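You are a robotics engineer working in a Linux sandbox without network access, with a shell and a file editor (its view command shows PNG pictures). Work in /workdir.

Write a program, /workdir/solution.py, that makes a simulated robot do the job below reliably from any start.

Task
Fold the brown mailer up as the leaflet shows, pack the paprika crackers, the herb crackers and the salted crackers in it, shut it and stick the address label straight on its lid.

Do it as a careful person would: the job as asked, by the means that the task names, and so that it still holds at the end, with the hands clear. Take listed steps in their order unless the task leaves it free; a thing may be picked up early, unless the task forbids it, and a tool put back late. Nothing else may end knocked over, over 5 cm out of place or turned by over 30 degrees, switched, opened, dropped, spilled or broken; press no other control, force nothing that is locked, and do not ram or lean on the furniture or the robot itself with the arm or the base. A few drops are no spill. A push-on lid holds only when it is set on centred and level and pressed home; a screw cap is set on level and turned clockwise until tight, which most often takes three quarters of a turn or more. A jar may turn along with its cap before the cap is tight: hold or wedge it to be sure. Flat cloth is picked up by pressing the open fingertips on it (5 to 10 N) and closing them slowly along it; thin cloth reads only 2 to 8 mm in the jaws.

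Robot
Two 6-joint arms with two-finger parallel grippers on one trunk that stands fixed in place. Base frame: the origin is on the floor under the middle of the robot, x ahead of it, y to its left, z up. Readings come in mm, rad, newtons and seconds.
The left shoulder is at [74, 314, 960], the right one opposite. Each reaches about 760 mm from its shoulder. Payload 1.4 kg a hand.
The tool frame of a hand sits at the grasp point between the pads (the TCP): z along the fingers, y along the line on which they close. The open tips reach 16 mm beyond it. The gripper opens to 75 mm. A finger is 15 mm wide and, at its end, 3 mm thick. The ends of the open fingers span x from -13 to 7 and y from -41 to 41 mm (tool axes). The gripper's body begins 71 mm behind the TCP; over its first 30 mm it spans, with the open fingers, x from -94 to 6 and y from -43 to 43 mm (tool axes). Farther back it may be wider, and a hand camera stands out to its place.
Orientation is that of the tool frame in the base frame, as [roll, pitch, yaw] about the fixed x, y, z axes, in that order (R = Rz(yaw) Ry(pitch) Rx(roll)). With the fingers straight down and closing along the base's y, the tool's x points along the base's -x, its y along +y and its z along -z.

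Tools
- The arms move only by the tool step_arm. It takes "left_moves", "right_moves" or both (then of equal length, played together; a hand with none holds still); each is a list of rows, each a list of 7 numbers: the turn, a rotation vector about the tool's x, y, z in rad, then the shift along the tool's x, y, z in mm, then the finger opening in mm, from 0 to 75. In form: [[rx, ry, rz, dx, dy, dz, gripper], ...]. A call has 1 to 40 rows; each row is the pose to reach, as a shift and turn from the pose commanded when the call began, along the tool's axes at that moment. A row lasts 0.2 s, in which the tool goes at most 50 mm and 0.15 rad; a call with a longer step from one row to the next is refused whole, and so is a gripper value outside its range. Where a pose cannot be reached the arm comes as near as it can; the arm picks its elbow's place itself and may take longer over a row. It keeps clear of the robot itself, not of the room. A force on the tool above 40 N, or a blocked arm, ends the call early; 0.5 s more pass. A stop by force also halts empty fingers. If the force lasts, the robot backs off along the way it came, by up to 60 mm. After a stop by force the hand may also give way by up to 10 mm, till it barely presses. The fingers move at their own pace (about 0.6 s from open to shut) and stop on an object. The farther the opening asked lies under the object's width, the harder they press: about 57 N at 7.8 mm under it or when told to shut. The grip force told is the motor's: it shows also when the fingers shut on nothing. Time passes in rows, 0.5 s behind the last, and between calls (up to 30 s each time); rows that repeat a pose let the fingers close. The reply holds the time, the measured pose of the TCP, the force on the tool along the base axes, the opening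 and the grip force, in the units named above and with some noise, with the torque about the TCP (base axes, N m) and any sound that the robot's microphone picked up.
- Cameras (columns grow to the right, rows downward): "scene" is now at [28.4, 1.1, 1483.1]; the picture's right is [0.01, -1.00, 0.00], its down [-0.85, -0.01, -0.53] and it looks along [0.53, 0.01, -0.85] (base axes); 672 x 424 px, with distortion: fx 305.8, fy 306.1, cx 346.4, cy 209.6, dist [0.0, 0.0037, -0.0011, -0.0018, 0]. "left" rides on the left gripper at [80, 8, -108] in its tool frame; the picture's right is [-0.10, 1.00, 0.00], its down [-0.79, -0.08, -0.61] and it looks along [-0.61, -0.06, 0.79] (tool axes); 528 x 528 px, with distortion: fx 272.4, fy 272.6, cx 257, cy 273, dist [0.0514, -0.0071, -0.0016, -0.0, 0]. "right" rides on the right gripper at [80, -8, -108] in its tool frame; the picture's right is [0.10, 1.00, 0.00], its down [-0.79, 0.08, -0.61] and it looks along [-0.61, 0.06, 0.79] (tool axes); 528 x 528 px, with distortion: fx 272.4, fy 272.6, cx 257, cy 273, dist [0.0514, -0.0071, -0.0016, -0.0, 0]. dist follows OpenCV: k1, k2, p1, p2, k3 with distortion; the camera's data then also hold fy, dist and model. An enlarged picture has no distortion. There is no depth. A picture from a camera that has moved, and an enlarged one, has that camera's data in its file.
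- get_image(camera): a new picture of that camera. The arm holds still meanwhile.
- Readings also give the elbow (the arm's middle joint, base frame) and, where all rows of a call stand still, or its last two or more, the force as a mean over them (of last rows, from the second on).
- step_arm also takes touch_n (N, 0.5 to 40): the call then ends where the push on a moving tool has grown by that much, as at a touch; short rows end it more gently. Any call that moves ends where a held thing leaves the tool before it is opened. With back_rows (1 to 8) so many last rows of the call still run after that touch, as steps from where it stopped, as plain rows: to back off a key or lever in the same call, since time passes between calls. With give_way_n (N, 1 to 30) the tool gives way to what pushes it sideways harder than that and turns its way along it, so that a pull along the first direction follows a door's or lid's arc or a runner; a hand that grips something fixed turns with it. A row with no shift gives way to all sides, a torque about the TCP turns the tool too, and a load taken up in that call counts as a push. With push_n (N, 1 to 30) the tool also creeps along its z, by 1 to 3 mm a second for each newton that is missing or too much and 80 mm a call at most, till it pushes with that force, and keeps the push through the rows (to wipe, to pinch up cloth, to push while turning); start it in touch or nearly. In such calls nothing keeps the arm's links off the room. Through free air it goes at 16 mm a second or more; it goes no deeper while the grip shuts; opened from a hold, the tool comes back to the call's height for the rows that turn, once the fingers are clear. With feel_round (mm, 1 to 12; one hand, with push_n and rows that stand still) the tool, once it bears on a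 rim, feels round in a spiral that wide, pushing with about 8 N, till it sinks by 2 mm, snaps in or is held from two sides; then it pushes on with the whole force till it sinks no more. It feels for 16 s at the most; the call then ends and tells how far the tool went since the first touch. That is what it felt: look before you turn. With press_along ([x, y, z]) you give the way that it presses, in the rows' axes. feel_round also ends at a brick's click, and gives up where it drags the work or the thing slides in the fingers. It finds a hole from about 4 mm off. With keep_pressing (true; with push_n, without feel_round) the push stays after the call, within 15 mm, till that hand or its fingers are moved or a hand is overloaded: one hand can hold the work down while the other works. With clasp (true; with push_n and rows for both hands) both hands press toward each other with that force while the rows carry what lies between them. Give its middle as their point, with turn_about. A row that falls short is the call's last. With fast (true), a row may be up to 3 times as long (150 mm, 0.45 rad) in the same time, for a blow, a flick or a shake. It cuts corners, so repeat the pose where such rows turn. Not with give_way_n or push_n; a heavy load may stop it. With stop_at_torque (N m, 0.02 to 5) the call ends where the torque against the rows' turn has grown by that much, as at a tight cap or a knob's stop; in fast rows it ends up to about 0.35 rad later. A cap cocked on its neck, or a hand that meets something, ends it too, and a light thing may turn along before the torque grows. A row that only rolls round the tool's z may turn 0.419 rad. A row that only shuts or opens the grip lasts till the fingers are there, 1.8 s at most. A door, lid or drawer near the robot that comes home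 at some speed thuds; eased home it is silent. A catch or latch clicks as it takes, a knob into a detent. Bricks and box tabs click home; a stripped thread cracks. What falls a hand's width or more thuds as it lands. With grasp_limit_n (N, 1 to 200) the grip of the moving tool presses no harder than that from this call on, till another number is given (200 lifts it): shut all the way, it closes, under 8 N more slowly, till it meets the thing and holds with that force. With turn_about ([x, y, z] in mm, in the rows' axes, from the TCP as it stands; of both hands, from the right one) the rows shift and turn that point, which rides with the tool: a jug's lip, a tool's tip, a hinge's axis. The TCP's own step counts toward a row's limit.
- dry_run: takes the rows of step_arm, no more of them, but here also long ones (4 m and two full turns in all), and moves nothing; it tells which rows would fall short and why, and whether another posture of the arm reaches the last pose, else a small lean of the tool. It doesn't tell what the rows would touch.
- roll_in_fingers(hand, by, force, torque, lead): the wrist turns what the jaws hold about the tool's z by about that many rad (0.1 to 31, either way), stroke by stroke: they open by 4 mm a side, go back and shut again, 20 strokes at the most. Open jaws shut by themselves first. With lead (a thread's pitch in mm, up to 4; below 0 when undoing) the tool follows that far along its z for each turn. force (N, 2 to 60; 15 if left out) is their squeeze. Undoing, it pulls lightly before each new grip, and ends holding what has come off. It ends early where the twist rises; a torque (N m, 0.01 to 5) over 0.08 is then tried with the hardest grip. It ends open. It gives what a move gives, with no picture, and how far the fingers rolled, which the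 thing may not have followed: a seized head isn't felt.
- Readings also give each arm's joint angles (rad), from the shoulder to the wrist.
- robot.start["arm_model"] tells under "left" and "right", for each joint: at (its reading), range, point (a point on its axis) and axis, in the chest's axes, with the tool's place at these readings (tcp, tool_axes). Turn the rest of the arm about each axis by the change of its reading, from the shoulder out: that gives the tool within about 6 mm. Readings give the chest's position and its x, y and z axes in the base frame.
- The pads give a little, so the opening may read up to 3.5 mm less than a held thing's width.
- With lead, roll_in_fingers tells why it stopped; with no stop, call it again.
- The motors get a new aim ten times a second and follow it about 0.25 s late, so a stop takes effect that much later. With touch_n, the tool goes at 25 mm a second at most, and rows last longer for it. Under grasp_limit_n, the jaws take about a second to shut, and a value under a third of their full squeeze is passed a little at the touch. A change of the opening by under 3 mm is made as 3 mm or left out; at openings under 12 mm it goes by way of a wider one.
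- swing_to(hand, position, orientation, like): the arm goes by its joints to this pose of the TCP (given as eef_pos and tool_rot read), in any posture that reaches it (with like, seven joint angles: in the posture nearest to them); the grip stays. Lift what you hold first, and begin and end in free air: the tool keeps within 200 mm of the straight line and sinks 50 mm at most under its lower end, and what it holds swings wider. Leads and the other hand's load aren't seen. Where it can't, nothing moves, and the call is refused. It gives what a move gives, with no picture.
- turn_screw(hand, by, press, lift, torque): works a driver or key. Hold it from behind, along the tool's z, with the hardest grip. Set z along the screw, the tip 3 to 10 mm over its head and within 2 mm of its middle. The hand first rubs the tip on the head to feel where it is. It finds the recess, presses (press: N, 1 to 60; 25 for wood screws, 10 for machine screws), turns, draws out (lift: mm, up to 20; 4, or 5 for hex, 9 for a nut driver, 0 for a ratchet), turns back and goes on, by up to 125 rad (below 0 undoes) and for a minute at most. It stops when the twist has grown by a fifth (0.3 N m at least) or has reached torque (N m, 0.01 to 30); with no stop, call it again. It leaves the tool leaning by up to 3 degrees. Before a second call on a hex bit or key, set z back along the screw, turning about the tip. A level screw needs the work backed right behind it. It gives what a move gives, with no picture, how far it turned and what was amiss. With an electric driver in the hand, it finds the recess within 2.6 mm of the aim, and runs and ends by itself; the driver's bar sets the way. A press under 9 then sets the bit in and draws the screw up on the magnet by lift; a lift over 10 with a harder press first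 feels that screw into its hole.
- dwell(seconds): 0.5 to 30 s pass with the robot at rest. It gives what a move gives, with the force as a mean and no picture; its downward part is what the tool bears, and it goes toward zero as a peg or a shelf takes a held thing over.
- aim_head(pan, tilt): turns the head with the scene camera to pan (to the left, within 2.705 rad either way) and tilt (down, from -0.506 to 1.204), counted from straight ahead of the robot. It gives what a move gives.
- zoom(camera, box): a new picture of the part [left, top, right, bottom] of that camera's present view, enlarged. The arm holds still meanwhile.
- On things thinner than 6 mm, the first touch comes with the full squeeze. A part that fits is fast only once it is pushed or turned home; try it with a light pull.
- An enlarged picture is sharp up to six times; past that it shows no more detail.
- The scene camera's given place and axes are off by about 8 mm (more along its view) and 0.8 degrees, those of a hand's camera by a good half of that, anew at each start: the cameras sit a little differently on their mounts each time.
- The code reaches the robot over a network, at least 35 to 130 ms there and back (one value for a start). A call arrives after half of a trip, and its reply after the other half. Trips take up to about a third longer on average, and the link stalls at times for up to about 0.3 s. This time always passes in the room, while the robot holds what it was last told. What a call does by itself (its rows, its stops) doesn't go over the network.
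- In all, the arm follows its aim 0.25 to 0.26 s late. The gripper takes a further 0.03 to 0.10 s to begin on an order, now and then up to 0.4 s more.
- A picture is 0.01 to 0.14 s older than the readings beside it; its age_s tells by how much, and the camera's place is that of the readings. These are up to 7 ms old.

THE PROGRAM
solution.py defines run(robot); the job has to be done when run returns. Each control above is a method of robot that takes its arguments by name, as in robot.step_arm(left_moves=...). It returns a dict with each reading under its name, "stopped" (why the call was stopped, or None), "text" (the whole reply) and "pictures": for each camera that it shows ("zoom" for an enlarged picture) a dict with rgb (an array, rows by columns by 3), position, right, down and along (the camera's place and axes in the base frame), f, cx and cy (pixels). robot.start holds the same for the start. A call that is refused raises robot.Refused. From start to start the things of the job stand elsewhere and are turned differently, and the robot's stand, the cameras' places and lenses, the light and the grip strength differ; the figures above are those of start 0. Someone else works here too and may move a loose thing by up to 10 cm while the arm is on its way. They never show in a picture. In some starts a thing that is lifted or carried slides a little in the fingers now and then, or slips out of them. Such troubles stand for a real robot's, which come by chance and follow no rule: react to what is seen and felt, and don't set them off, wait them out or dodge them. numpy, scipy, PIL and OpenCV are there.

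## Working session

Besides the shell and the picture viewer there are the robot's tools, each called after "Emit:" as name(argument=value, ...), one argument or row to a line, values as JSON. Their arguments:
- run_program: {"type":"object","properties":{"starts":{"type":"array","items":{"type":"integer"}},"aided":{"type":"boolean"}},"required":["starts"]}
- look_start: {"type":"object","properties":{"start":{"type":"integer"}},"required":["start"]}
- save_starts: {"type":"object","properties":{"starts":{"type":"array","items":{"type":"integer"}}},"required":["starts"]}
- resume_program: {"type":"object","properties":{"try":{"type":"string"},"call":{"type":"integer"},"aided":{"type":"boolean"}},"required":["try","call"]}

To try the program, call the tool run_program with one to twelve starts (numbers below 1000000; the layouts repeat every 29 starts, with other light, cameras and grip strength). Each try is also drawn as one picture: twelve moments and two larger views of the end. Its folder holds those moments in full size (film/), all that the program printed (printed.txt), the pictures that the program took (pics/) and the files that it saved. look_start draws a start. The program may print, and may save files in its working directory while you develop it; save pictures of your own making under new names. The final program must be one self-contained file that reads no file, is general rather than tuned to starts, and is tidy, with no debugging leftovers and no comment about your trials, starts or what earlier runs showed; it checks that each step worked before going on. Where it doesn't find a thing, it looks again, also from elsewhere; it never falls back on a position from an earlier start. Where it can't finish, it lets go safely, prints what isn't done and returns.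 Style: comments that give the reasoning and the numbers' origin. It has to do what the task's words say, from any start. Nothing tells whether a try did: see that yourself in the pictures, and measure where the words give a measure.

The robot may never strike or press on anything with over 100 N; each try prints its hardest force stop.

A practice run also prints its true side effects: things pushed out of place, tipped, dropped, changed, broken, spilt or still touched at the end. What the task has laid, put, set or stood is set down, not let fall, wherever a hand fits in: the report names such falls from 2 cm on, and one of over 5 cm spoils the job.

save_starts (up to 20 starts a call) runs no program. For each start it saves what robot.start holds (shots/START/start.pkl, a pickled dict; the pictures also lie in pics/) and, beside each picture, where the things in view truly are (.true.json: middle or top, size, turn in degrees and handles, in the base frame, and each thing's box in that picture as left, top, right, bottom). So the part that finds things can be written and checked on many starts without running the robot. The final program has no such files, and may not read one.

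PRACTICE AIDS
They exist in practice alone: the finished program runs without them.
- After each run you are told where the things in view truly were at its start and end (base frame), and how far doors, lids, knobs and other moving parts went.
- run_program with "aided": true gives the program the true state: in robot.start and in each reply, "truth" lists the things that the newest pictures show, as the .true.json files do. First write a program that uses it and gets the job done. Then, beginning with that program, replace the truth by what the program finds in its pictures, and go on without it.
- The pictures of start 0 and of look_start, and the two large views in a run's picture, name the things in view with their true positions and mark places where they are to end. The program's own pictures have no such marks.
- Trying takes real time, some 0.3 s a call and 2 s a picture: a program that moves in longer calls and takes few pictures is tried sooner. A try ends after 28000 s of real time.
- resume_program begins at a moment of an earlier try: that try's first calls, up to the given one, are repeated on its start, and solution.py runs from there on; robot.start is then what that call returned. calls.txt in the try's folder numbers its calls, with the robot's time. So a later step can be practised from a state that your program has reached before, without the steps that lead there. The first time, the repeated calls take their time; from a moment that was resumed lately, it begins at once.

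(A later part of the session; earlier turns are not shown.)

```bash
cd /workdir; cat m/i_pack.py
```

```text
# ------------------------------------------------------------------ packing

# The boxes lie side by side, clear of the walls where the lid's wings and tuck flap go in.
# The middle one goes first, since the fingers need a free side to open in.
SLOTS = (0, -49, 49)
PACKER = 'left'  # the tray stands on the left


def box_grip(P, R):
    """For a box with the middle of its underside at P: the hand leans back, away from the upright lid."""
    return at(P + R @ [5, 0, 7], R @ rot(Y, -35) @ DOWN, 62)


def slot_grip(y):
    """At the sides the hand rolls inward a little, so that its outer finger clears the wall."""
    return opened(box_grip(np.array([4, y, CARD + 2.5 * abs(np.sign(y))]), rot(X, 7 * np.sign(y))), 0)


def set_in(job, y):
    grip = slot_grip(y)
    job.move(PACKER, shifted(grip, [-25, 0, 100]))
    job.expect_grip(PACKER, 37, 46)
    job.go({PACKER: [shifted(grip, [-20, 0, 70]), shifted(grip, 15 * Z)]}, 20)
    job.go({PACKER: [grip, at(force=-Z)]}, 5)
    job.go({PACKER: [at(opening=47)] * 3 + [at(grip.P + [-15, 0, 60]), at(grip.P + [-40, 0, 95])]}, 20)


def best_grip(job, box):
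    """The better of the two ways round to grip a box (x, y, height of its underside, turn); None if neither does."""
    P, best = job.axes.T @ (box[:3] - job.origin), (None, 8)
    for turn in (0, 180):
        grip = box_grip(P, rot(Z, box[3] + turn - job.place[2]))
        q, room = job.arms[PACKER].solve(job.origin + (grip.P + [[0, 0, 0], [0, 0, 55]]) @ job.axes.T, job.axes @ grip.R)
        score = min(150 * room.min(), 25, hand_gap(grip.P, grip.R, 50, card_points(job.angles, ['base'])) + 8,
                    block_gap(job.arms[PACKER].balls(q[0], 62), TRUNK).min() - 35) - grip.R[0, 0]
        best = max(best, (grip, score), key=lambda pair: pair[1])
    return best[0]


def pull_closer(job, box):
    """A box beyond the grip's reach is raked toward the robot; leaning forward, the arm reaches further."""
    R = rot(Z, (box[3] + 135) % 90 - 45 - job.place[2])
    depth = CRACKERS[0] if abs(cos(box[3])) > 0.7 else CRACKERS[1]
    P = job.axes.T @ (box[:3] - job.origin) + R @ [depth / 2 + 14, 0, 8]
    rake = at(P, R @ rot(Y, -42) @ DOWN, 32)
    job.move(PACKER, shifted(rake, [-15, 0, 45]))
    job.go({PACKER: [shifted(rake, 16 * Z), rake]}, 8)
    end = shifted(rake, -R[:, 0] * np.clip(box[0] - 535, 40, 130))
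    job.go({PACKER: [end, shifted(end, [12, 0, 8]), shifted(end, [12, 0, 60])]}, 12)


def pack_one(job):
    """Pack the next box; one that is out of reach waits till those in front of it are gone."""
    if any(job.holds.values()) or not job.packed:
        if not any(job.holds.values()):
            take_side(job, PACKER)
        bring(job, lambda job: (job.release(), [set_in(job, y) for y in SLOTS]))
        job.release()
    job.park()
    job.look()
    boxes = {name: job.find_box(name) for name in BOXES if name not in job.packed}
    grips = {name: best_grip(job, box) for name, box in boxes.items()}
    name = next((name for name in grips if grips[name]), None)
    if name is None:
        return pull_closer(job, min(boxes.values(), key=lambda box: box[0]))
    box, grip = boxes[name], grips[name]
    for _ in range(3):
        job.move(PACKER, shifted(grip, 55 * Z))
        seen = job.find_box_below(name, box)
        grip = seen is not None and best_grip(job, seen)
        if not grip:
            raise Trouble(f'the {name} crackers are no longer where they were')
        box, moved = seen, norm(seen[:2] - box[:2])
        if moved < 15:
            break
    job.go({PACKER: [shifted(grip, 25 * Z), grip]}, 15)
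    job.go({PACKER: [opened(grip, 0)] * 2}, grasp_limit_n=12)  # holds 25 g well and does not dent the box
    job.expect_grip(PACKER, 37, 46)
    job.go({PACKER: [at(grip.P + 60 * Z)]}, 20)
    job.arms[PACKER].burden = 45
    slot = next(y for y in SLOTS if y not in job.packed.values())
    set_in(job, slot)
    job.arms[PACKER].burden = 0
    job.packed[name] = slot
    job.park()
    job.check_packed()


# ------------------------------------------------------------------ the lid

HINGE = np.array([WALL_X, 0, CARD / 2 + LID_X - WALL_X])  # of the lid, once the back wall stands


def hold_lid(job, hand):
    job.look('lid')
    take(job, hand, lid_grip(hand, 'lid', job.angles, 42, 70, 68), 'lid', 36, 80)
    job.go({hand: [lid_grip(hand, 'lid', {}, 42, 70, 68)]})
    job.angles['lid'] = 0


def twist_flap(job, hand, flap, grip, furthest, force):
    """Grip a flap and turn it about its crease as far as the wrist goes."""
    def way(angle):
        return lid_grip(hand, flap, {flap: angle}, *grip)
    take(job, hand, way(job.angles[flap]), flap, 32, 55)
    job.go({hand: [loaded(way(angle), force) for angle in np.linspace(job.angles[flap], furthest, 7)[1:]]}, turn=0.13)
    job.go({hand: [way(furthest * share) for share in (0.85, 0.7, 0.56)]}, turn=0.13)
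    let_go(job, hand, 24, 45)
    job.angles[flap] = furthest / 2


def lid_pinch(hand, y, opening=0, push=0, lid=0):
    """Jaws round the lid from its side, the rear finger close behind it."""
    way = lid_grip(hand, 'lid', {'lid': lid}, 50, y, 74, max(0, opening / 2 - 8.5))
    return at(way.P, way.R, opening, -SIDE[hand] * push * Y)


def fold_wing(job, hand):
    """A wing has to rest beyond square to pass inside the side wall, so it is creased and then squeezed flat on the lid."""
    wing = hand + ' wing'
    if job.angles[wing] < 35:
        twist_flap(job, hand, wing, (52, 110, 72), 93, -1.5 * Z)
        job.go({hand: [drawn_back(lid_grip(hand, wing, {wing: 25}, 52, 110, 72), 60, 30), lid_pinch(hand, 145, 36)]}, 20, 0.13)
    else:
        job.move(hand, lid_pinch(hand, 150, 36))
    job.look()
    job.go({hand: [lid_pinch(hand, 140, 36), lid_pinch(hand, 112, 36, 1), lid_pinch(hand, 85, 36, 3.5),
                   lid_pinch(hand, 60, 36, 3)]}, 12)
    job.go({hand: [lid_pinch(hand, 60, 18, 1)] * 2 + [lid_pinch(hand, 60)] * 3})
    job.expect_grip(hand, 5, 14)
    job.angles[wing], job.holds[hand] = 172, 'lid and wing'


def lid_axes(slope, tuck):
    """For a lid that slopes up toward the robot: its far crease, the lid's and the tuck flap's direction and outer normal."""
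    along, out = np.array([-cos(slope), 0, sin(slope)]), np.array([sin(slope), 0, cos(slope)])
    return (HINGE + (TUCK_X - LID_X) * along, along, out,
            along * cos(tuck) - out * sin(tuck), along * sin(tuck) + out * cos(tuck))


def across_lid(hand, tilt):
    """Jaws that close along x, tilted toward the robot; leaning aside makes room for the other hand."""
    return rot(Y, -tilt) @ rot(X, -SIDE[hand] * 15) @ rot(Z, -SIDE[hand] * 90) @ DOWN


def knee(hand, slope, tuck, on_lid, on_flap, force=(0, 0, 0)):
    """Astride the tuck flap's crease: one fingertip on the lid, one on the flap, so far from the crease."""
    crease, along, out, flap, flap_out = lid_axes(slope, tuck)
    rear, fore = crease - on_lid * along + CARD / 2 * out, crease + on_flap * flap + CARD / 2 * flap_out
    span = rear - fore
    tilt = max(6, np.degrees(np.arctan2(span[2], span[0])))
    return at(fore + norm(span) / 2 * rot(Y, -tilt) @ X + SIDE[hand] * 12 * Y, across_lid(hand, tilt), norm(span), force)


def fold_tuck(job, hand):
    """The holder lowers the lid; the other hand then bends the tuck flap well past square."""
    holder = other(hand)

    def held(way, newtons, pushed=at(Z)):
        force = -newtons * Z - pushed.load[:3] * [0.5, 0, 0.5]
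        moment = np.cross(way.P - HINGE, force) + np.cross(pushed.P - HINGE, pushed.load[:3])
        return loaded(way, force, -(0.14 + moment[1] / 1000) * Y)  # 0.14 N m keeps the lid's own crease bent
    job.go({holder: [held(lid_pinch(holder, 60, lid=lid), 6) for lid in np.linspace(5, 53, 6)]})
    job.angles['lid'] = 53
    job.look('lid', 'tuck')
    slope, tuck, grip = 90 - job.angles['lid'], job.angles['tuck'], job.aim(holder)
    job.move(hand, drawn_back(knee(hand, slope, tuck, 24, 38), 45))
    job.go({hand: [drawn_back(knee(hand, slope, tuck, 24, 38), 4)]}, 15)
    ways = []
    for angle, on_lid, on_flap, lid_push, flap_push in (
            (tuck, 24, 38, 1, 0), (tuck + 8, 24, 38, 1.5, 2), (55, 24, 38, 1.5, 3), (65, 24, 38, 1.5, 3.5), (75, 24, 38, 1.5, 3.5),
            (85, 26, 38, 1.5, 3), (95, 28, 37, 2, 2.5), (105, 30, 35, 2, 2), (120, 34, 34, 3, 2)):
        _, _, out, _, flap_out = lid_axes(slope, angle)
        ways.append(knee(hand, slope, max(angle, tuck), on_lid, on_flap, -lid_push * out - flap_push * flap_out))
    job.go({hand: ways, holder: [held(grip, 8, way) for way in ways]}, 6)
    job.go({hand: [drawn_back(ways[-1], 60, 60)], holder: [held(grip, 4)]}, 15)
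    job.angles['tuck'] = 53
    job.move(hand)
    grip = lid_pinch(holder, 60, lid=20)
    job.go({holder: [lid_pinch(holder, 60, lid=38), grip]})
    job.go({holder: [opened(shifted(grip, -12 * X), 36)] * 3 + [drawn_back(shifted(grip, -12 * X), 90, 36)]}, 15)
    job.holds[holder] = None
    job.angles.update({'lid': 25, holder + ' wing': 103})


def leave_lid(job, hand):
    job.go({hand: [lid_pinch(hand, 60, 24)] * 2 + [lid_pinch(hand, 90, 30), lid_pinch(hand, 150, 30)]}, 20)
    job.holds[hand], job.angles[hand + ' wing'] = None, 103


def fold_lid_flaps(job, closer):
    """The closer holds the lid at first; the hands then take turns, each holding while it squeezes its wing."""
    second = other(closer)
    bear(job, closer, 5)
    job.look('tuck', 'left wing', 'right wing')
    if job.angles['tuck'] < 28:
        twist_flap(job, second, 'tuck', (TUCK_X - LID_X + 30, 42, 42), 74, (0, 0, 0))
    fold_wing(job, second)
    bear(job, second, 6)
    let_go(job, closer, 30, 75)
    job.look(closer + ' wing')
    fold_wing(job, closer)
    leave_lid(job, closer)
    fold_tuck(job, closer)


def prepare_lid(job):
    job.release()
    job.go({PACKER: [at(opening=30)]}, grasp_limit_n=200)
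    hold_lid(job, CLOSER)
    bring(job, lambda job: (fold_lid_flaps(job, CLOSER), close_lid(job, CLOSER)))
    fold_lid_flaps(job, CLOSER)
    job.park()
    job.look('lid', 'tuck', 'left wing', 'right wing')


def close_lid(job, hand):
    """Pushing the tuck flap toward the lid's hinge folds it without lowering the lid; so it gets behind the front wall."""
    helper, s = other(hand), SIDE[hand]
    slope, tuck = 90 - job.angles['lid'], job.angles['tuck']

    def push(slope, tuck, on_lid, on_flap, ahead, down):
        return knee(hand, slope, tuck, on_lid, on_flap, (ahead, 0, -down))

    def backstop(gap, newtons=0):
        return at([WALL_X + 7.5 + gap, s * 12, 42], rot(Y, -8) @ rot(X, s * 48) @ rot(Z, s * 90) @ DOWN, 0, -newtons * X)

    def press(slope, tilt, on_lid, opening, newtons, gap=0):
        crease, along, out, _, _ = lid_axes(slope, 0)
        P = crease - on_lid * along + (CARD / 2 + gap) * out - opening / 2 * rot(Y, -tilt) @ X + s * 12 * Y
        return at(P, across_lid(hand, tilt), opening, -newtons * out)
    job.move(hand, drawn_back(push(slope, tuck, 24, 40, 0, 0), 40))
    job.go({hand: [drawn_back(push(slope, tuck, 24, 40, 0, 0), 4)]}, 20)
    job.go({hand: [push(slope, tuck, 24, 40, 0, 1), push(slope / 2 + 19, tuck + 8, 24, 40, 0, 2),
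                   push(38, tuck + 12, 24, 40, 0, 2)]}, 8)
    job.angles.update(lid=54, tuck=tuck + 10)
    job.move(helper, backstop(25))
    job.go({helper: [backstop(2)]}, 10)
    stages = ((37, 80, 25, 39, 1, 2), (36, 92, 27, 38, 2.5, 2), (35, 102, 30, 37, 3.5, 1.5), (35, 110, 32, 36, 4.5, 1.5),
              (29, 110, 32, 34, 4.5, 2), (24, 110, 32, 30, 4.5, 2), (19, 108, 30, 25, 4, 2.5))
    job.go({hand: [push(*stage) for stage in stages], helper: [backstop(0, stage[4]) for stage in stages]}, 5)
    job.go({hand: [push(19, 108, 30, 25, 0, 2.5), press(19, 25, 28, 55, 3), press(10, 22, 25, 75, 4), press(0, 22, 22, 75, 6),
                   press(0, 22, 22, 75, 9)], helper: [backstop(0)] * 2 + [backstop(15)]}, 6)
    job.go({hand: [press(0, 22, 22, 75, 0), press(0, 22, 22, 75, 0, 70)]}, 12)
    job.angles.update(lid=90, tuck=89)


def shut(job):
    job.release()
    close_lid(job, CLOSER)
    job.park()
    job.look('lid', 'tuck', 'left wing', 'right wing')


# ------------------------------------------------------------------ the label

CLOSER = LABELLER = 'right'  # the feeder stands on the right
LABEL_SPOT = np.array([2, -20, HINGE[2] + CARD / 2])  # as on the leaflet, beside the print on the lid
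BITE = 25.0  # the fingertips grip this far in front of the label's middle, on the part that overhangs the feeder


def label_grip(middle, axes, tilt):
    return at(middle - BITE * axes[:, 0], axes @ rot(Y, tilt) @ frame(X, Z), 0)


def peel_label(job):
    hand, arm = LABELLER, job.arms[LABELLER]
    for _ in range(3):
        place = job.find_label()
        middle = job.axes.T @ [*(place - job.place)[:2], FEEDER[2]]
        grips = [label_grip(middle, rot(Z, place[2] - job.place[2]), tilt) for tilt in (30, 40, 50, 60)]
        # A flat grip bends the label least, but near the shoulder only a steep one can be reached.
        grip = max(grips, key=lambda way: min(0.15, arm.solve(job.origin + job.axes @ drawn_back(way, 45).P,
                                                              job.axes @ way.R)[1]))
        job.move(hand, drawn_back(grip, 45, 44))
        if norm(job.find_label()[:2] - place[:2]) < 3:
            break
    job.go({hand: [opened(grip, 44)] + [grip] * 3}, 10)
    job.holds[hand] = 'label'
    job.go({hand: [shifted(grip, [-3, 0, 12]), shifted(grip, [-5, 0, 30])]}, 5)
    job.go({hand: [shifted(grip, [-5, 0, 90])]}, 15)


def stick_label(job):
    """The label's far end touches first; the other hand holds it down while the sticky jaws come away."""
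    hand, helper = LABELLER, other(LABELLER)
    grip = label_grip(LABEL_SPOT, np.eye(3), 30)
    finger = at(LABEL_SPOT + [21, 14, 0], rot(X, -50) @ rot(Y, -5) @ rot(Z, -90) @ DOWN, 0)
    job.move(hand, shifted(grip, [5, 0, 75]))
    job.go({hand: [shifted(grip, [8, 0, 36])]}, 8)
    job.go({hand: [shifted(grip, [4, 0, 20]), shifted(grip, [1, 0, 6])]}, 4)
    job.move(helper, shifted(finger, [0, 20, 50]))
    job.go({helper: [shifted(finger, 10 * Z)]}, 15)
    job.go({helper: pressing(finger.P, 9)}, 3)
    job.go({hand: [at(opening=8)] * 2 + [at(grip.P + [-10, 0, 8]), at(grip.P + [-35, 0, 12])]}, 4)
    job.holds[hand] = None
    job.go({hand: [at(grip.P + [-55, -20, 50])], helper: [finger, shifted(finger, 12 * Z)]}, 15)
    job.move(hand)


def press_label(job):
    hand, R = other(LABELLER), rot(X, -20) @ rot(Y, -10) @ DOWN
    job.move(hand, at(LABEL_SPOT + [32, 0, 25], R, 0))
    for x in (32, 16, 0, -16, -32):  # from the end that sticks already
        P = LABEL_SPOT + x * X
        job.go({hand: [at(P + 12 * Z), at(P + 4 * Z)] + pressing(P, 7) + [at(P), at(P + 12 * Z)]}, 12)


def put_label_on(job):
    if job.holds[LABELLER] != 'label':
        job.park()
        job.look()
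        peel_label(job)
    job.arms[LABELLER].burden = 70
    stick_label(job)
    job.arms[LABELLER].burden = 0
    job.labelled = True
    press_label(job)
```

```bash
cd /workdir; cat m/k_job.py m/d_vision.py
```

```text
# ------------------------------------------------------------------ the job

BOXES = ('paprika', 'herb', 'salted')
EAR_IN = 58.0  # an ear that rests this far in is swept the rest of the way by its side wall
HEAD_TILT = 1.03  # rad; shows the table from its edge to the leaflet


class Job(Hands):
    """The hands, and what the cameras have told about the room and the mailer."""

    def __init__(self, robot):
        super().__init__(robot)
        self.scene = None  # the scene camera's whole picture, as last taken
        self.scene_shift, self.scene_turn, self.eyes = np.zeros(3), np.eye(3), None  # calibrated
        self.lead = 'left'
        self.clicked, self.packed, self.labelled = dict.fromkeys(SIDE, False), {}, False

    def corrected(self, picture):
        view = View(picture)
        view.P, view.R = view.P + self.scene_shift, self.scene_turn @ view.R
        return view

    def overview(self):
        self.scene = self.corrected(self.robot.get_image(camera='scene')['pictures']['scene'])
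        return self.scene

    def zoom_on(self, points, margin=0):
        """An enlarged scene picture that shows these points of the room."""
        pixels = self.scene.project(np.vstack([points + shift for shift in grid((-margin, margin), (-margin, margin), 0)]))
        size = self.scene.size
        half = size * np.clip((np.ptp(pixels, axis=0) / size).max(), 1 / 6, 1) / 2  # beyond six times there is no more detail
        middle = np.clip((pixels.min(0) + pixels.max(0)) / 2, half, size - half)
        return self.corrected(self.robot.zoom(camera='scene', box=np.r_[middle - half, middle + half].tolist())['pictures']['zoom'])

    def find_blank(self):
        for pan in (0, 0.35, -0.35):
            self.robot.aim_head(pan=pan, tilt=HEAD_TILT)
            place = find_blank(self.overview(), self.table_z)
            if place is not None:
                return place
        raise Trouble('the flat mailer is not to be seen')

    def survey(self):
        """Find everything, and calibrate the arms and cameras on the blank."""
        for hand in sorted(SIDE, key=lambda hand: -SIDE[hand] * self.reply[hand + '_eef_pos'][1]):
            self.swing(hand, park_joints(SIDE[hand]))
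        self.scene_shift, self.scene_turn = np.zeros(3), np.eye(3)
        self.place = self.find_blank()
        self.find_things()
        before = self.zoom_on(self.card() @ self.axes.T + self.origin, 35)
        mounts = {hand: camera_mount(self.robot.start, hand) for hand in SIDE}
        shots, drags = {hand: [] for hand in SIDE}, {hand: [] for hand in SIDE}
        for hand in SIDE:
            for q in viewpoints(self, hand, View(self.robot.start['pictures'][hand]), mounts[hand], 11):
                rows = self.transit_rows(hand, self.waypoint(hand, q, 75))
                self.play({hand: rows + rows[-1:]})
                shots[hand].append(View(self.robot.get_image(camera=hand)['pictures'][hand]))
                drags[hand].append(rows[-1].drag)
            self.move(hand)
        if norm(find_blank(self.overview(), self.table_z) - self.place) > 8:
            raise Trouble('the blank was moved during the calibration')
        fit = Calibration(self.place, mounts, before, shots, {hand: np.array(drags[hand]) for hand in SIDE})
        if not fit.solve():
            raise Trouble('the calibration does not fit')
        self.scene_shift, self.scene_turn, self.place, self.table_z = fit.room(fit.x)
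        self.eyes = {hand: fit.arm(hand, fit.x)[4:] for hand in SIDE}
        for hand, arm in self.arms.items():
            arm.offset, arm.sag, arm.shift, arm.tilt = fit.arm(hand, fit.x)[:4]
            arm.rest_at(arm.row.command, arm.row.opening)
        self.overview()
        self.find_things()

    def find_things(self):
        """The table's edge, and the obstacles on it. The leaflet stands at least 50 mm behind the blank."""
        self.edge_x = find_table_edge(self.scene, self.table_z)
        if self.edge_x is None:
            raise Trouble("the table's edge is not to be seen")
        behind = (self.card() @ self.axes.T + self.origin)[:, 0].max() + 45
        self.things['leaflet'] = Block(np.array([behind + 100, self.place[1], self.table_z + 150]), np.eye(3),
                                       np.array([100, 240, 150]))
        self.locate_tray()
        self.locate_feeder(find_feeder(self.scene, self.table_z, self.edge_x))

    def locate_tray(self):
        place = find_tray(self.scene, self.table_z, self.edge_x)
        if place is not None:
            self.things['tray'] = Block(np.array([*place[:2], self.table_z + TRAY[2] / 2]), rot(Z, place[2]), TRAY / 2)

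    def locate_feeder(self, label):
        if label is not None:
            axes, length = rot(Z, label[2]), LABEL[0] / 2 + FEEDER_BEHIND + FEEDER[0] / 2
            centre = np.array([*label[:2], self.table_z + FEEDER[2] / 2]) + axes[:, 0] * (length - LABEL[0]) / 2
            self.things['feeder'] = Block(centre, axes, np.array([length, *FEEDER[1:]]) / 2)

    def look(self, *doubtful):
        """Update the mailer's place and folds; the doubtful folds are searched over their whole range."""
        raise NotImplementedError

    def look_afresh(self):
        """With both hands parked: the mailer may be anywhere."""
        self.look(*self.angles)

    def expect_unmoved(self):
        place = self.place
        self.look()
        if np.abs(self.place - place).max() > 6:
            raise Trouble('the mailer has been moved')

    def expect_grip(self, hand, low=1.3, high=4.5):
        if not low < self.width(hand) < high:
            raise Trouble(f'the {hand} hand has not got what it should hold')

    def rolled(self, hand):
        return self.clicked[hand] and self.angles[hand + ' outer'] > 80

    def find_box(self, name):
        """x, y, height of the underside and turn of a cracker box: on the tray, else anywhere on the table."""
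        tray = self.things.get('tray')
        areas = [(tray.centre[:2], (170, 170))] if tray else []
        areas += [((self.edge_x + x, y), (150, 170)) for x in (120, 360) for y in (300, 60, 540, -180)]
        for middle, half in areas:
            view = self.zoom_on(np.r_[middle, self.table_z][None], max(half))
            place = find_crackers(view, name, self.table_z + TRAY[2], self.edge_x, middle=middle, half=half)
            if place is not None:
                on_tray = tray and block_gap(np.r_[place[:2], tray.centre[2]], tray) < 0
                return np.array([*place[:2], self.table_z + (TRAY[2] - CRACKERS[2] if on_tray else 0), place[2]])
        raise Trouble(f'the {name} crackers are not to be seen')

    def hand_view(self, hand):
        view = View(self.robot.get_image(camera=hand)['pictures'][hand])
        P, R = self.arms[hand].pose(self.true_joints(hand))
        view.P, view.R = P + R @ self.eyes[hand][0], R @ self.eyes[hand][1]
        return view

    def find_box_below(self, name, box):
        """The box again, from the hand that hovers over it."""
        place = find_crackers(self.hand_view(PACKER), name, box[2] + CRACKERS[2], self.edge_x, middle=box, half=(80, 80))
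        return None if place is None else np.array([*place[:2], box[2], place[2]])

    def check_packed(self):
        self.look()

    def find_label(self):
        rough = find_feeder(self.overview(), self.table_z, self.edge_x)
        if rough is not None:
            height = self.table_z + FEEDER[2]
            view = self.zoom_on(np.r_[rough[:2], height][None], 70)
            place, share = fit_rectangle(view, view.logs().mean(-1), rough, LABEL, height)
            if share > 0.6:
                self.locate_feeder(place)
                return place
        raise Trouble('the label is not to be seen')

    def release(self):
        for hand in SIDE:
            if self.holds[hand]:
                let_go(self, hand, 40, 70)
                self.move(hand)

    def recover(self):
        """Let go of the card, back both hands off along their fingers, park them and look at what there is."""
        for hand, arm in self.arms.items():
            if arm.burden or np.abs(arm.row.q - park_joints(arm.side)).max() < 0.1:
                continue
            try:
                let_go(self, hand, min(75, max(arm.row.opening, self.width(hand) + 24)), 60)
            except Trouble:
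                self.holds[hand] = None
        self.pitch = 0
        self.park()
        self.look_afresh()

    def next_step(self):
        """The first step of the leaflet that is not done: its name and the work."""
        a, loose = self.angles, [hand for hand in SIDE if not self.rolled(hand)]
        steps = [('survey the table', self.eyes, Job.survey),
                 ('raise the back wall', self.eyes and a['back'] > 50, raise_back),
                 ('raise the front wall', a['front'] > 50, raise_front)]
        steps += [(f'fold the {hand} ears in', hand not in loose or min(a[hand + ' front ear'], a[hand + ' back ear']) > EAR_IN,
                   lambda job, hand=hand: fold_ears(job, hand)) for hand in (self.lead, other(self.lead))]
        steps += [(f'raise the {hand} side', a[hand + ' outer'] > 22, lambda job, hand=hand: raise_flap(job, hand)) for hand in SIDE]
        steps += [('roll the first side wall over', len(loose) < 2, roll_side), ('roll the second side wall over', not loose, roll_side)]
        steps += [(f'pack cracker box {k + 1}', len(self.packed) > k, pack_one) for k in range(len(BOXES))]
        steps += [("fold the lid's flaps", a['lid'] > 80 or (min(a['left wing'], a['right wing']) > 82 and a['tuck'] > 42), prepare_lid),
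                  ('shut the lid', a['lid'] > 80, shut), ('stick the label on', self.labelled, put_label_on)]
        return [(name, work) for name, done, work in steps if not done]


def work_through(job, tries=4):
    tried = {}
    while job.next_step():
        name, work = job.next_step()[0]
        tried[name] = tried.get(name, 0) + 1
        if tried[name] > tries:
            break
        try:
            work(job)
        except Trouble as trouble:
            print(f'{name}: {trouble}')
            try:
                job.recover()
            except Trouble as trouble:
                print(f'backing off: {trouble}')
    job.release()
    job.park()


def run(robot):
    job = Job(robot)
    work_through(job)
    undone = [name for name, _ in job.next_step()]
    print('Not done: ' + ', '.join(undone) if undone else 'The mailer is packed, shut and labelled.')
# ------------------------------------------------------------------ pictures

TABLE_Z = 740.0  # a usual worktop; calibration refines it


class View:
    """A picture with its camera's place P and axes R (right, down, along)."""

    def __init__(self, picture):
        self.rgb = picture['rgb']
        self.P = np.array(picture['position'], float)
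        self.R = Rotation.from_matrix(np.stack([picture[k] for k in ('right', 'down', 'along')], 1)).as_matrix()
        self.focal = np.array([picture['f'], picture.get('fy', picture['f'])])
        self.middle = np.array([picture['cx'], picture['cy']])
        self.dist = picture.get('dist')
        self.size = np.array(self.rgb.shape[1::-1])

    def project(self, points, P=None, R=None):
        d = (points - (self.P if P is None else P)) @ (self.R if R is None else R)
        depth = np.maximum(d[..., 2], 1e-3)
        x, y = d[..., 0] / depth, d[..., 1] / depth
        if self.dist is not None:
            k1, k2, p1, p2, k3 = self.dist
            r2 = np.minimum(x * x + y * y, 3)  # the polynomial means nothing outside the picture
            gain = 1 + k1 * r2 + k2 * r2 ** 2 + k3 * r2 ** 3
            x, y = (x * gain + 2 * p1 * x * y + p2 * (r2 + 2 * x * x),
                    y * gain + p1 * (r2 + 2 * y * y) + 2 * p2 * x * y)
        return np.stack([x, y], -1) * self.focal + self.middle

    def sees(self, pixels, margin=3):
        return ((pixels >= margin) & (pixels < self.size - margin)).all(-1)

    def logs(self, blur=0.7):
        """Logarithms of the colours: their differences do not depend on how bright the light is."""
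        return np.log(cv2.GaussianBlur(self.rgb.astype(np.float32), (0, 0), blur) + 4)


def sample(image, pixels):
    """An image read at a 2-d array of pixel positions; NaN outside it."""
    pixels = np.clip(pixels, -1e4, 1e4).astype(np.float32)
    return cv2.remap(image, pixels[..., 0], pixels[..., 1], cv2.INTER_LINEAR, borderValue=(np.nan,) * 3)


class TopView:
    """An image of the scene camera's redrawn as seen from straight above, true at one height."""

    def __init__(self, view, image, height, middle=(520, 0), half=(380, 640), mm=3.0):
        self.corner, self.mm = np.subtract(middle[:2], half), mm
        x, y = np.mgrid[0:2 * half[0]:mm, 0:2 * half[1]:mm] + self.corner[:, None, None]
        self.x, self.y = x, y
        self.image = sample(image, view.project(np.dstack([x, y, np.full_like(x, height)])))

    def match(self, outline, turns, hole=None, band=12):
        """Where the image is highest just inside an outline and lowest just outside it: x, y, turn; the contrast."""
        image, best = np.nan_to_num(self.image), (None, -np.inf)
        width = int(band / self.mm)
        for turn in turns:
            shapes = [shape @ rot(Z, turn)[:2, :2].T / self.mm for shape in (outline, hole) if shape is not None]
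            low = shapes[0].min(0) - width - 1
            mask = np.zeros((shapes[0].max(0) + width + 2 - low).astype(int), np.uint8)
            for shape, value in zip(shapes, (1, 0)):
                cv2.fillPoly(mask, [np.round((shape - low)[:, ::-1] * 16).astype(np.int32)], value, shift=4)
            brush = np.ones((2 * width + 1,) * 2, np.uint8)
            inside, outside = mask - cv2.erode(mask, brush), cv2.dilate(mask, brush) - mask
            pattern = (inside / inside.sum() - outside / outside.sum()).astype(np.float32)
            _, score, _, spot = cv2.minMaxLoc(cv2.matchTemplate(image, pattern, cv2.TM_CCORR))
            if score > best[1]:
                best = np.r_[self.corner + (spot[::-1] - low) * self.mm, turn], score
        return best


def centred(length, width):
    return np.array(rectangle(-length / 2, length / 2, -width / 2, width / 2))


def find_blank(view, table_z):
    """The card's red is about twice its blue, the table's about the same as its blue."""
    logs = view.logs()
    top = TopView(view, np.clip(logs[..., 0] - logs[..., 2], 0, 0.7), table_z, mm=4.0)
    place, contrast = top.match(BLANK, range(-45, 46, 2))
    return place if contrast > 0.2 else None


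def find_table_edge(view, table_z):
    """The top is brighter than its front face: find the last line right across at which it gets brighter."""
    top = TopView(view, view.logs(0.5).min(-1), table_z, (350, 0), (170, 450), 1.0)
    rise = np.nanpercentile(top.image[6:] - top.image[:-6], 30, axis=1)
    peaks = np.nonzero((rise[1:-1] > 0.03) & (rise[1:-1] >= rise[:-2]) & (rise[1:-1] > rise[2:]))[0]
    return top.x[peaks[-1] + 4, 0] if len(peaks) else None


TRAY = np.array([260.0, 170, 22])  # as high as the boxes on it
FEEDER = np.array([118.0, 120, 75])
FEEDER_BEHIND = 43.0  # from the label's middle to the feeder's
LABEL = np.array([80.0, 60])
CRACKERS = np.array([74.0, 42, 18])


def darkness(view):
    """1 for black and for strong colours, 0 for the table."""
    weakest = view.logs().min(-1)
    return np.clip((np.percentile(weakest, 90) - weakest - 0.3) / 0.5, 0, 1).astype(np.float32)


def find_tray(view, table_z, edge_x):
    top = TopView(view, darkness(view), table_z + 10, mm=4.0)
    top.image[top.x < edge_x] = 0
    place, contrast = top.match(centred(*TRAY[:2]), range(-90, 90, 3))
    return place if contrast > 0.5 else None


def find_feeder(view, table_z, edge_x):
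    """The place of the white label that sticks out of the black feeder, to some millimetres."""
    top = TopView(view, darkness(view), table_z + FEEDER[2])
    top.image[top.x < edge_x] = 0
    place, contrast = top.match(centred(*FEEDER[:2]) + [FEEDER_BEHIND, 0], range(-40, 41, 3), centred(*LABEL))
    return place if contrast > 0.35 else None


def fit_rectangle(view, image, place, size, height, reach=10):
    """Move a level rectangle till its sides lie where the image falls off outward; and the share that do."""
    rim, out = edge_points(centred(*size), 4)
    for reach in (reach, 5, 2.5):
        steps = np.arange(-reach - 1, reach + 1.01, 0.25)
        line = (rim[:, None] + steps[:, None] * out[:, None]) @ rot(Z, place[2]).T + [*place[:2], height]
        values = np.nan_to_num(sample(image, view.project(line)))
        fall = values[:, :-8] - values[:, 8:]
        found = fall.max(1) > 0.4 * np.percentile(fall.max(1), 75)
        offset = steps[4:-4][fall.argmax(1)][found]
        slopes = np.c_[out[:, :2], np.radians(np.cross(rim, out)[:, 2])][found]
        step, left, _ = newton_step(lambda x: np.c_[x @ slopes.T - offset, x * 0.01], 3, reach / 5)
        place = place + np.r_[rot(Z, place[2])[:2, :2] @ step[:2], step[2]]
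    return place, np.sum(np.abs(left[:-3]) < 1) / len(rim)


def cracker_colour(view, name):
    """How strongly each pixel shows this box's colour; the brown card stays under 0.1."""
    red, green, blue = np.moveaxis(np.log(np.exp(view.logs()) + 12), -1, 0)  # the 12 calms the dark tray's noise
    return {'paprika': red - green - 0.6 * np.maximum(green - blue, 0) - 0.15,
            'herb': green - np.maximum(red, blue), 'salted': blue - red}[name].astype(np.float32)


def find_crackers(view, name, top_z, edge_x, **area):
    """Place and turn (of the long side) of a box that lies flat with its top at top_z; None if there is none."""
    top = TopView(view, cracker_colour(view, name), top_z, mm=1.0, **area)
    mask = ((top.image > 0.25) & (top.x > edge_x)).astype(np.uint8)
    mask = cv2.morphologyEx(cv2.morphologyEx(mask, cv2.MORPH_OPEN, np.ones((2, 2))), cv2.MORPH_CLOSE, np.ones((9, 9)))
    blobs = [cv2.convexHull(c) for c in cv2.findContours(mask, cv2.RETR_EXTERNAL, cv2.CHAIN_APPROX_NONE)[0]]
    blobs = [blob for blob in blobs if 0.5 < cv2.contourArea(blob) / CRACKERS[0] / CRACKERS[1] < 1.9]
    if not blobs:
        return None
    hull = max(blobs, key=cv2.contourArea)[:, 0, ::-1] + top.corner - 0.5
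    # The sides that face the camera widen the blob, so its two far edges place the box.
    toward = (view.P[:2] - hull.mean(0)) * CRACKERS[2] / (view.P[2] - top_z)
    best = None
    for turn in np.arange(-90, 90, 1.0):
        axes = rot(Z, turn)[:2, :2]
        local, side = hull @ axes, toward @ axes
        excess = np.ptp(local, axis=0) - CRACKERS[:2]
        misfit = np.abs(excess - np.clip(excess, 0, np.abs(side))).sum() + 0.3 * excess.sum()
        middle = np.where(side < 0, local.max(0) - CRACKERS[:2] / 2, local.min(0) + CRACKERS[:2] / 2)
        if best is None or misfit < best[0]:
            best = misfit, np.r_[axes @ middle, turn]
    return best[1]
```

```bash
cd /workdir; cat m/e_calib.py; cat fake.py; cat ld.py; cat m/x_collect.py
```

```text
# ------------------------------------------------------------------ calibration

RIM, RIM_NORMAL = edge_points(BLANK, 6)


LEANS = leaning(*np.array([(toward, tilt, spin) for tilt in (0, 20, 35, 45, 55)
                           for toward in (range(-180, 180, 20) if tilt else [0])
                           for spin in range(-180, 180, 20)], float).T)


def viewpoints(hands, hand, view, mount, count):
    """Postures, as unlike each other as can be, from which the hand's camera sees much of the blank."""
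    side = SIDE[hand]
    spots = np.array([(x, y, z) for x in (-40, 40, 120) for y in (-90, 0, 90) for z in (75, 125)], float)
    P = np.repeat(spots @ hands.axes.T + hands.origin, len(LEANS[::7]), 0)
    R = np.tile(LEANS[::7], (len(spots), 1, 1))
    q, room = inverse(side, P, R)
    q, P, R = q[room > 0.25], P[room > 0.25], R[room > 0.25]
    eye = P + R @ mount[0]
    pixels = view.project(RIM[::3] @ hands.axes.T + hands.origin, eye[:, None], R @ mount[1])
    seen = (view.sees(pixels) & (pixels[..., 1] < 0.7 * view.size[1])).mean(1)  # the fingers fill the lower part
    q = q[(seen > 0.45) & (eye[:, 2] > hands.table_z + 140)]
    q = q[hands.clearance(hand, q, 75, card_points({})[::6]) > 40]  # 40 mm: the arm is not calibrated yet
    if len(q) < count:
        raise Trouble('the blank cannot be viewed from enough sides')
    weight = np.array([2, 2, 2, 1.5, 1.5, 1])  # the big joints have less range to show themselves in
    chosen = [np.argmax(norm((q - q.mean(0)) * weight))]
    while len(chosen) < count:
        chosen.append(np.argmax(norm((q[:, None] - q[chosen]) * weight).min(1)))
    tour = [hands.arms[hand].row.q]
    while chosen:
        tour.append(q[chosen.pop(np.argmin(np.abs(q[chosen] - tour[-1]).max(1)))])
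    return tour[1:]


def camera_mount(reply, hand):
    """Place and axes of a hand's camera from the fingertips, as the robot states them."""
    view = View(reply['pictures'][hand])
    R = Rotation.from_euler('xyz', reply[hand + '_tool_rot']).as_matrix()
    return R.T @ (view.P - reply[hand + '_eef_pos']) - TIP * Z, R.T @ view.R


# A camera pose found from the blank, in the blank's frame, with its covariance.
Fix = namedtuple('Fix', 'P R covariance')


def fit_to_blank(view, P, R, reaches):
    """Move a camera (P, R in the blank's frame) till the outline lies on the card's edge; None if it won't."""
    logs = view.logs()
    brown, light = logs[..., 0] - logs[..., 2], logs.mean(-1)
    top, start = RIM + CARD * Z, (P, R)
    for reach in reaches:
        pixels = view.project(top, P, R)
        along = unit(view.project(top + np.cross(Z, RIM_NORMAL), P, R) - pixels + 1e-9)
        out = along[:, ::-1] * [-1, 1]
        steps = np.arange(-reach - 3, reach + 3.01, 0.5)
        line = pixels[:, None] + steps[:, None] * out[:, None]
        B, L = sample(brown, line), sample(light, line)
        # The edge is where brown ends and something no darker begins; that leaves out the fingers.
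        plausible = (L[:, :-8] > np.log(50)) & (L[:, 8:] > L[:, :-8] - 0.1)
        score = np.where(plausible, B[:, :-8] - B[:, 8:], 0) * np.exp(-0.5 * (steps[4:-4] / reach / 1.2) ** 2)
        found = (score.max(1) > 0.17) & ((top - P) @ R[:, 2] > 20)
        # Where the card's cut side faces the camera, the sharp edge is its foot on the table.
        facing = ((P - top) * RIM_NORMAL).sum(1) > 0
        slope = np.nan_to_num(np.where(facing[:, None], np.gradient(np.exp(L), axis=1), -np.gradient(B, axis=1)))
        weights = np.maximum(slope, 0) ** 2 * (np.abs(steps - steps[4:-4][score.argmax(1), None]) <= 2.6)
        found &= weights.sum(1) > 1e-6
        if found.sum() < 40:
            return None
        edge = (pixels + out * ((weights * steps).sum(1) / (weights.sum(1) + 1e-9))[:, None])[found]
        points, out = np.where(facing[:, None], RIM, top)[found], out[found]

        def misses(x):
            eye, axes = P + x[:, :3], exp_rot(x[:, 3:] / 200) @ R  # turns count as mm at 200 mm
            return np.c_[((view.project(points, eye[:, None], axes) - edge) * out).sum(-1), (eye - start[0]) / 30,
                         log_rot(axes @ start[1].T) / 0.14]
        step, left, normal = newton_step(misses, 6, max(0.6, reach / 4))
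        P, R = P + step[:3], exp_rot(step[3:] / 200) @ R
    if np.mean(np.abs(left[:-6]) < 1.2) < 0.85:
        return None
    return Fix(P, R, np.linalg.inv(normal) * 0.8 ** 2)  # an edge point is good to 0.8 px


FINGER_ENDS = np.array([[5.5, -39.7, 0.7], [5.5, 39.7, 0.7]])  # the corners of the open fingers that top their outline


def finger_ends(views, mount):
    """Pixels of both fingertips: of all in the hand's pictures, only the fingers stay dark."""
    brightest = cv2.GaussianBlur(np.max([v.rgb.mean(-1) for v in views], 0), (0, 0), 0.6)
    ends = []
    for u, v in np.round(views[0].project(FINGER_ENDS, *mount)).astype(int):
        patch = cv2.resize(brightest[v - 35:v + 45, u - 35:u + 35], None, fx=4, fy=4)
        dark = patch < (np.percentile(patch, 3) + np.median(patch[:40])) / 2
        row = np.argmax(dark.sum(1) >= 6)
        ends.append((np.array([np.nonzero(dark[row:row + 6])[1].mean(), row]) - 1.5) / 4 + [u - 35, v - 35])
    return np.array(ends)


class Calibration:
    """The errors of both arms and of all three cameras' mounts, and the blank's true place."""

    # How far each may be off (rad, mm). An arm: six joint offsets, the sag of four joints per N m, shift
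    # and tilt of its foot, shift and turn of its camera. The room: shift and turn of the scene camera,
    # the blank's place, the table's height.
    ARM = np.r_[np.radians([1, 1, 1, 2, 2, 2, 0.02, 0.04, 0.15, 0.2]), 8, 3, 3, np.radians([0.3, 0.8]),
                4, 4, 4, np.radians([0.3] * 3)]
    ROOM = np.r_[8, 8, 10, np.radians([0.55] * 3), 40, 40, 5, 2]
    SPREAD = np.r_[ARM, ARM, ROOM]
    USUAL_SAG = np.radians([0, 0.02, 0.02, 0.3, 0.1, 0])
    JITTER = np.radians([0.05, 0.05, 0.07, 0.12, 0.12, 0.1])  # play in the joints that no model explains

    def __init__(self, place, mounts, scene, shots, drags):
        self.guess, self.mounts, self.views = place, mounts, dict(shots, scene=[scene])
        self.ends = {hand: finger_ends(shots[hand], mounts[hand]) for hand in SIDE}
        self.read, self.torque, self.jitter = {}, {}, {'scene': np.zeros((1, 6, 6))}
        for hand, (offset, turn) in mounts.items():
            eye, R = np.array([v.P for v in shots[hand]]), np.array([v.R for v in shots[hand]]) @ turn.T
            q = inverse(SIDE[hand], eye - R @ offset, R)[0]
            self.read[hand], self.torque[hand] = q - BACKLASH * drags[hand], weight_torque(SIDE[hand], q)
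            _, _, points, axes = forward(SIDE[hand], q)
            moves = np.concatenate([np.cross(axes, eye[:, None] - points) @ rot(Z, place[2]),
                                    200 * axes @ rot(Z, place[2])], -1) * self.JITTER[:, None]
            self.jitter[hand] = transposed(moves) @ moves
        self.x = np.zeros(len(self.SPREAD))

    def arm(self, hand, x):
        """Joint offsets, sag, shift and tilt of the foot, and the camera's true place and axes on the hand."""
        p = (x * self.SPREAD)[..., len(self.ARM) * (hand == 'right'):]
        sag = self.USUAL_SAG + p[..., 6:10] @ np.eye(4, 6, 1)
        offset, turn = self.mounts[hand]
        return (p[..., :6], sag, p[..., 10:13], exp_rot(p[..., 13:15] @ np.eye(2, 3)),
                offset + p[..., 15:18], exp_rot(p[..., 18:21]) @ turn)

    def room(self, x):
        """Shift and turn of the scene camera, the blank's place, and the table's height."""
        p = (x * self.SPREAD)[..., 2 * len(self.ARM):]
        return p[..., :3], exp_rot(p[..., 3:6]), self.guess + p[..., 6:9], TABLE_Z + p[..., 9]

    def cameras(self, x):
        """Where each picture was taken from, in the blank's frame, for a batch of parameters."""
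        shift, turn, place, height = self.room(x)
        origin, axes = np.c_[place[:, :2], height][:, None], rot(Z, place[:, 2])
        scene = self.views['scene'][0]
        poses = {'scene': ((scene.P + shift)[:, None], (turn @ scene.R)[:, None])}
        for hand, side in SIDE.items():
            offset, sag, shift, tilt, eye, turn = (part[:, None] for part in self.arm(hand, x))
            P, R, _, _ = forward(side, self.read[hand] + offset + sag * self.torque[hand])
            poses[hand] = apply(tilt, P + apply(R, eye) - shoulder(side)) + shoulder(side) + shift, tilt @ R @ turn
        return {name: ((P - origin) @ axes, transposed(axes)[:, None] @ R) for name, (P, R) in poses.items()}

    def misses(self, x, fixes):
        """All that does not fit, each in units of its own spread."""
        poses, parts = self.cameras(x), [x]
        for (name, k), fix in fixes.items():
            P, R = poses[name]
            root = np.linalg.cholesky(fix.covariance + self.jitter[name][k] + 0.3 ** 2 * np.eye(6))
            parts.append(np.c_[P[:, k] - fix.P, 200 * log_rot(R[:, k] @ fix.R.T)] @ np.linalg.inv(root).T)
        for hand in SIDE:
            eye, turn = self.arm(hand, x)[4:]
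            seen = self.views[hand][0].project(FINGER_ENDS, eye[:, None], turn)
            parts.append((seen - self.ends[hand]).reshape(-1, 4))
        return np.hstack(parts)

    def solve(self):
        """Fit each picture, then everything to all pictures; twice, as the first guess is up to 50 px off."""
        for reaches in ((40, 30, 20, 12, 6, 3, 3), (10, 5, 3, 3)):
            fixes = {(name, k): fit_to_blank(view, P[0, k], R[0, k], reaches)
                     for name, (P, R) in self.cameras(self.x[None]).items() for k, view in enumerate(self.views[name])}
            fixes = {key: fix for key, fix in fixes.items() if fix}
            for scale in (30, 8, 4):
                step, left, _ = newton_step(lambda dx: self.misses(self.x + dx, fixes), len(self.x), scale)
                self.x = self.x + step
        counts = [sum(name == camera for name, _ in fixes) for camera in ('scene', *SIDE)]
        return counts[0] == 1 and min(counts[1:]) >= 6 and np.mean(np.abs(left) > 4) < 0.04


exec(open('ld.py').read())
import json,traceback
EDGE=dict(zip(range(15),[335,285,335,285,285,285,335,285,235,335,235,285,285,335,335]))
LAB=[(492,-350,-90),(424,-404,-94),(420,-218,-96),(426,-414,-91),(426,-313,-87),(442,-450,-90),(455,-264,-96),(401,-464,-95),(392,-450,-90),(443,-384,-73),(378,-371,-82),(411,-412,-89),(386,-326,-77),(481,-458,-88),(422,-237,-91)]
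BL=[(451,-2,13),(408,-48,-3),(477,116,8),(434,-57,4),(426,41,-11),(450,-120,0),(477,101,15),(409,-101,22),(393,-52,4),(451,20,-8),(350,-6,4),(387,-7,13),(426,37,7),(455,-81,-6),(468,118,5)]
class R0:
    Refused=KeyError
    def __init__(s,k): s.start=pickle.load(open(f'shots/{k}/start.pkl','rb'))
_cheap=cheapest
class Fake(Job):
    def setup(s,k):
        T=json.load(open(glob.glob(f'shots/{k}/pics/*scene*.true.json')[0])); T=T if isinstance(T,list) else T.get('things',T)
        s.bx={t['name'].split()[0]:np.array([*t['centre'][:2],744,t['yaw']]) for t in T if 'crackers' in t['name']}
        s.place=np.array(BL[k],float); s.edge_x=EDGE[k]; s.lab=np.array(LAB[k])+[0,0,90.]; s.eyes=True; s.t=0; s.out=[]; s.mm=0
        d=s.bx['salted']-s.bx['paprika']; s.things['tray']=Block(np.r_[s.bx['herb'][:2],751],rot(Z,np.degrees(np.arctan2(d[1],d[0]))),TRAY/2); s.locate_feeder(s.lab)
        s.things['leaflet']=Block(np.array([(s.card()@s.axes.T+s.origin)[:,0].max()+145,s.place[1],890]),np.eye(3),np.array([100,240,150]))
        for h,a in s.arms.items(): a.rest_at(park_joints(a.side),75)
    def look(s,*d): s.t+=.7
    def expect_grip(s,*a): s.heard+='click'
    def find_box(s,n): return s.bx[n]
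    def find_box_below(s,n,b): return b
    def find_label(s): return s.lab
    def carry(s,*a): super().carry(*a); s.out.append('->(%d,%d,%d)'%tuple(s.place))
    def joints_for(s,h,w):
        try: q=super().joints_for(h,w)
        except Trouble: s.note('REACH',0); return s.arms[h].row.q
        e=np.degrees(norm(log_rot(s.arms[h].pose(q)[1]@(s.axes@w.R).T)))
        if e>3: s.note('limit',-e)
        return q
    def note(s,what,v):
        f=[x.name for x in traceback.extract_stack() if x.filename[-10:] in('g_walls.py','h_sides.py','/i_pack.py') and x.name not in('take','let_go','bring','bring_and','<lambda>','bear','work')]
        k=what+'@'+(f[-1] if f else '?'); s.worst[k]=min(s.worst.get(k,99),v)
    def send(s,rows,opt):
        s.heard+='click'; n=len(next(iter(rows.values()))); s.t+=.2*n+.6; B={}
        for h,a in s.arms.items():
            r=rows.get(h,[a.row]*n); B[h]=a.balls(np.array([x.q for x in r]),[x.opening for x in r]); a.row=r[-1]
            if h in rows:
                for k,bl in dict(s.things,trunk=TRUNK).items():
                    g=(block_gap(B[h],bl)-RADII).min()
                    if g<(15 if k=='trunk' else 4) and not (k=='tray' and len(s.clicked)==sum(s.clicked.values())) : s.note(k,g)
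                g=(np.where(NEAR_TIP,99,block_gap(B[h],Block(np.array([s.edge_x+400,0,700]),np.eye(3),np.array([400,900,40]))))-RADII).min()
                if g<3: s.note('table',g)
        g=arms_gap(B['left'],B['right']).min()
        if g<3: s.note('arms',g)
_pull=pull_closer
def pull_closer(job,box): _pull(job,box); box[0]-=np.clip(box[0]-535,40,130)-14; job.out.append('PULL')
def cheapest(job,r,p):
    x=_cheap(job,r,p); job.cost=x[1]; return x
_bp=best_place
def best_place(job,work,places=None):
    x=_bp(job,work,places)
    if x[1]>60:
        r=Rehearsal(job); work(r); pl=x[0]; A=rot(Z,pl[2]); O=np.r_[pl[:2],740]; o=[]; BB={}
        for h in SIDE:
            idx=[i for i,m in enumerate(r.moments) if h in m]; W=[r.moments[i][h] for i in idx]
            if not W: continue
            q,room=job.arms[h].solve(O+np.array([w.P for w in W])@A.T,A@np.array([w.R for w in W])); i=room.argmin(); m=np.minimum(q[i]-LOWEST,HIGHEST-q[i])
            if room[i]<.2: o.append('%s:j%s=%.2f@%d/%d'%(h[0],m.argmin() if m.min()<=room[i]+1e-6 else 'E',room[i],idx[i],len(r.moments)))
            B=job.arms[h].balls(q,[w.opening for w in W]); BB[h]=dict(zip(idx,B))
            for k,bl in dict(job.things,trunk=TRUNK).items():
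                g=(block_gap(B,bl)-RADII).min(1)
                if g.min()<14: o.append('%s:%s=%d@%d'%(h[0],k,g.min(),idx[g.argmin()]))
        if len(BB)==2:
            g={i:arms_gap(BB['left'][i],BB['right'][i]) for i in BB['left'] if i in BB['right']}
            if g and min(g.values())<5: o.append('arms=%d@%d'%(min(g.values()),min(g,key=g.get)))
        for ang in (job.angles,r.angles):
          for k,bl in job.things.items():
            g=block_gap(card_points(ang)@A.T+O,bl).min()
            if g<10: o.append('card:%s=%d'%(k,g))
        job.out.append('[%d %s]'%(x[1],' '.join(dict.fromkeys(o))))
    return x
for k in (range(15) if len(sys.argv)<2 else map(int,sys.argv[1:])):
    j=Fake(R0(k)); j.setup(k); print('== layout',k,BL[k],'edge',EDGE[k],'label',LAB[k]); c0=time.process_time()
    for it in range(22):
        if not j.next_step(): break
        name,work=j.next_step()[0]; j.worst={}; j.out=[]; t=j.t; c=time.process_time(); work(j)
        if j.out or j.worst: print('  %-12s %3ds+%2d'%(' '.join(w[:5] for w in name.split() if w!='the')[:16],j.t-t,time.process_time()-c),*j.out,*['%s=%d'%x for x in j.worst.items()])
    print('  total %d s + cpu %d'%(j.t,time.process_time()-c0))
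import pickle,glob,time,sys,os
for f in sorted(glob.glob('/workdir/m/[a-w]_*.py')): exec(compile(open(f).read(),f,'exec'))
np.set_printoptions(precision=1,suppress=True,linewidth=190)
STARTS=[0,1,2,3,4,5,6,7,8,10,13,14]
def cal(s): return pickle.load(open(f'/workdir/runs/079_start{s}/cal.pkl','rb'))
def pic(o): return list(o['reply']['pictures'].values())[0]
def mont(ims,cols,name='a'):
    h=max(i.shape[0] for i in ims); w=max(i.shape[1] for i in ims); ims=[np.pad(i if i.ndim==3 else np.dstack([i]*3),((0,h-i.shape[0]),(0,w-i.shape[1]),(0,0))) for i in ims]
    ims+=[0*ims[0]]*(-len(ims)%cols); cv2.imwrite(f'/workdir/pics/{name}.png',np.vstack([np.hstack(ims[i:i+cols]) for i in range(0,len(ims),cols)])[...,::-1].astype(np.uint8))
import pickle
def run(robot):
    b=Hands(robot); out=[]; truth={}
    def keep(tag,r,**k):
        for t in r.get('truth',[]): truth[t['name']]=t
        out.append(dict(tag=tag,reply=r,last={k:v for k,v in b.reply.items() if k not in('pictures','truth')},rows={h:tuple(a.row) for h,a in b.arms.items()},**k)); return r
    keep('start',robot.start)
    robot.aim_head(pan=0,tilt=1.03)
    for h in sorted(SIDE,key=lambda h:-SIDE[h]*b.reply[h+'_eef_pos'][1]): b.swing(h,park_joints(SIDE[h]))
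    v=View(keep('scene',robot.get_image(camera='scene'))['pictures']['scene'])
    def zoom(tag,pts):
        u=v.project(np.array(pts,float)); lo,hi=u.min(0),u.max(0); c=(lo+hi)/2; w=max(hi[0]-lo[0],(hi[1]-lo[1])*672/424,112)/2; half=np.array([w,w*424/672])
        c=np.clip(c,half,v.size-half); keep(tag,robot.zoom(camera='scene',box=np.r_[c-half,c+half].tolist()))
    m=truth['brown mailer']; b.place=np.array([*m['centre'][:2],m['yaw']+90.]); b.edge_x=230
    rng=np.random.default_rng(int(m['centre'][0])); b.place+=rng.normal(size=3)*[8,8,.5]
    blank=RIM*1.12@b.axes.T+b.origin; zoom('blank',blank)
    cube=np.array([(x,y,0) for x in(-1,1) for y in (-1,1)])
    zoom('label',truth['address label']['centre']+cube*90)
    zoom('crackers',np.vstack([t['centre']+cube*90 for k,t in truth.items() if 'crackers' in k]))
    f=truth['label feeder']; b.things['feeder']=Block(np.array(f['centre']),rot(Z,f['yaw']),np.array([70,80,45.]))
    b.things['leaflet']=Block(b.origin+[420,0,150],np.eye(3),np.array([100,600,200.]))
    for h in SIDE:
        mount=camera_mount(robot.start,h)
        for q in viewpoints(b,h,View(robot.start['pictures'][h]),mount,11):
            P,R,_,_=forward(SIDE[h],q); rows=b.transit_rows(h,at(b.axes.T@(P-b.origin),b.axes.T@R,75)); b.play({h:rows+rows[-1:]})
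            keep(h,robot.get_image(camera=h))
        b.move(h)
    zoom('blank2',blank)
    pickle.dump(dict(out=out,truth=truth),open('cal.pkl','wb')); print(b.reply['time'])
```

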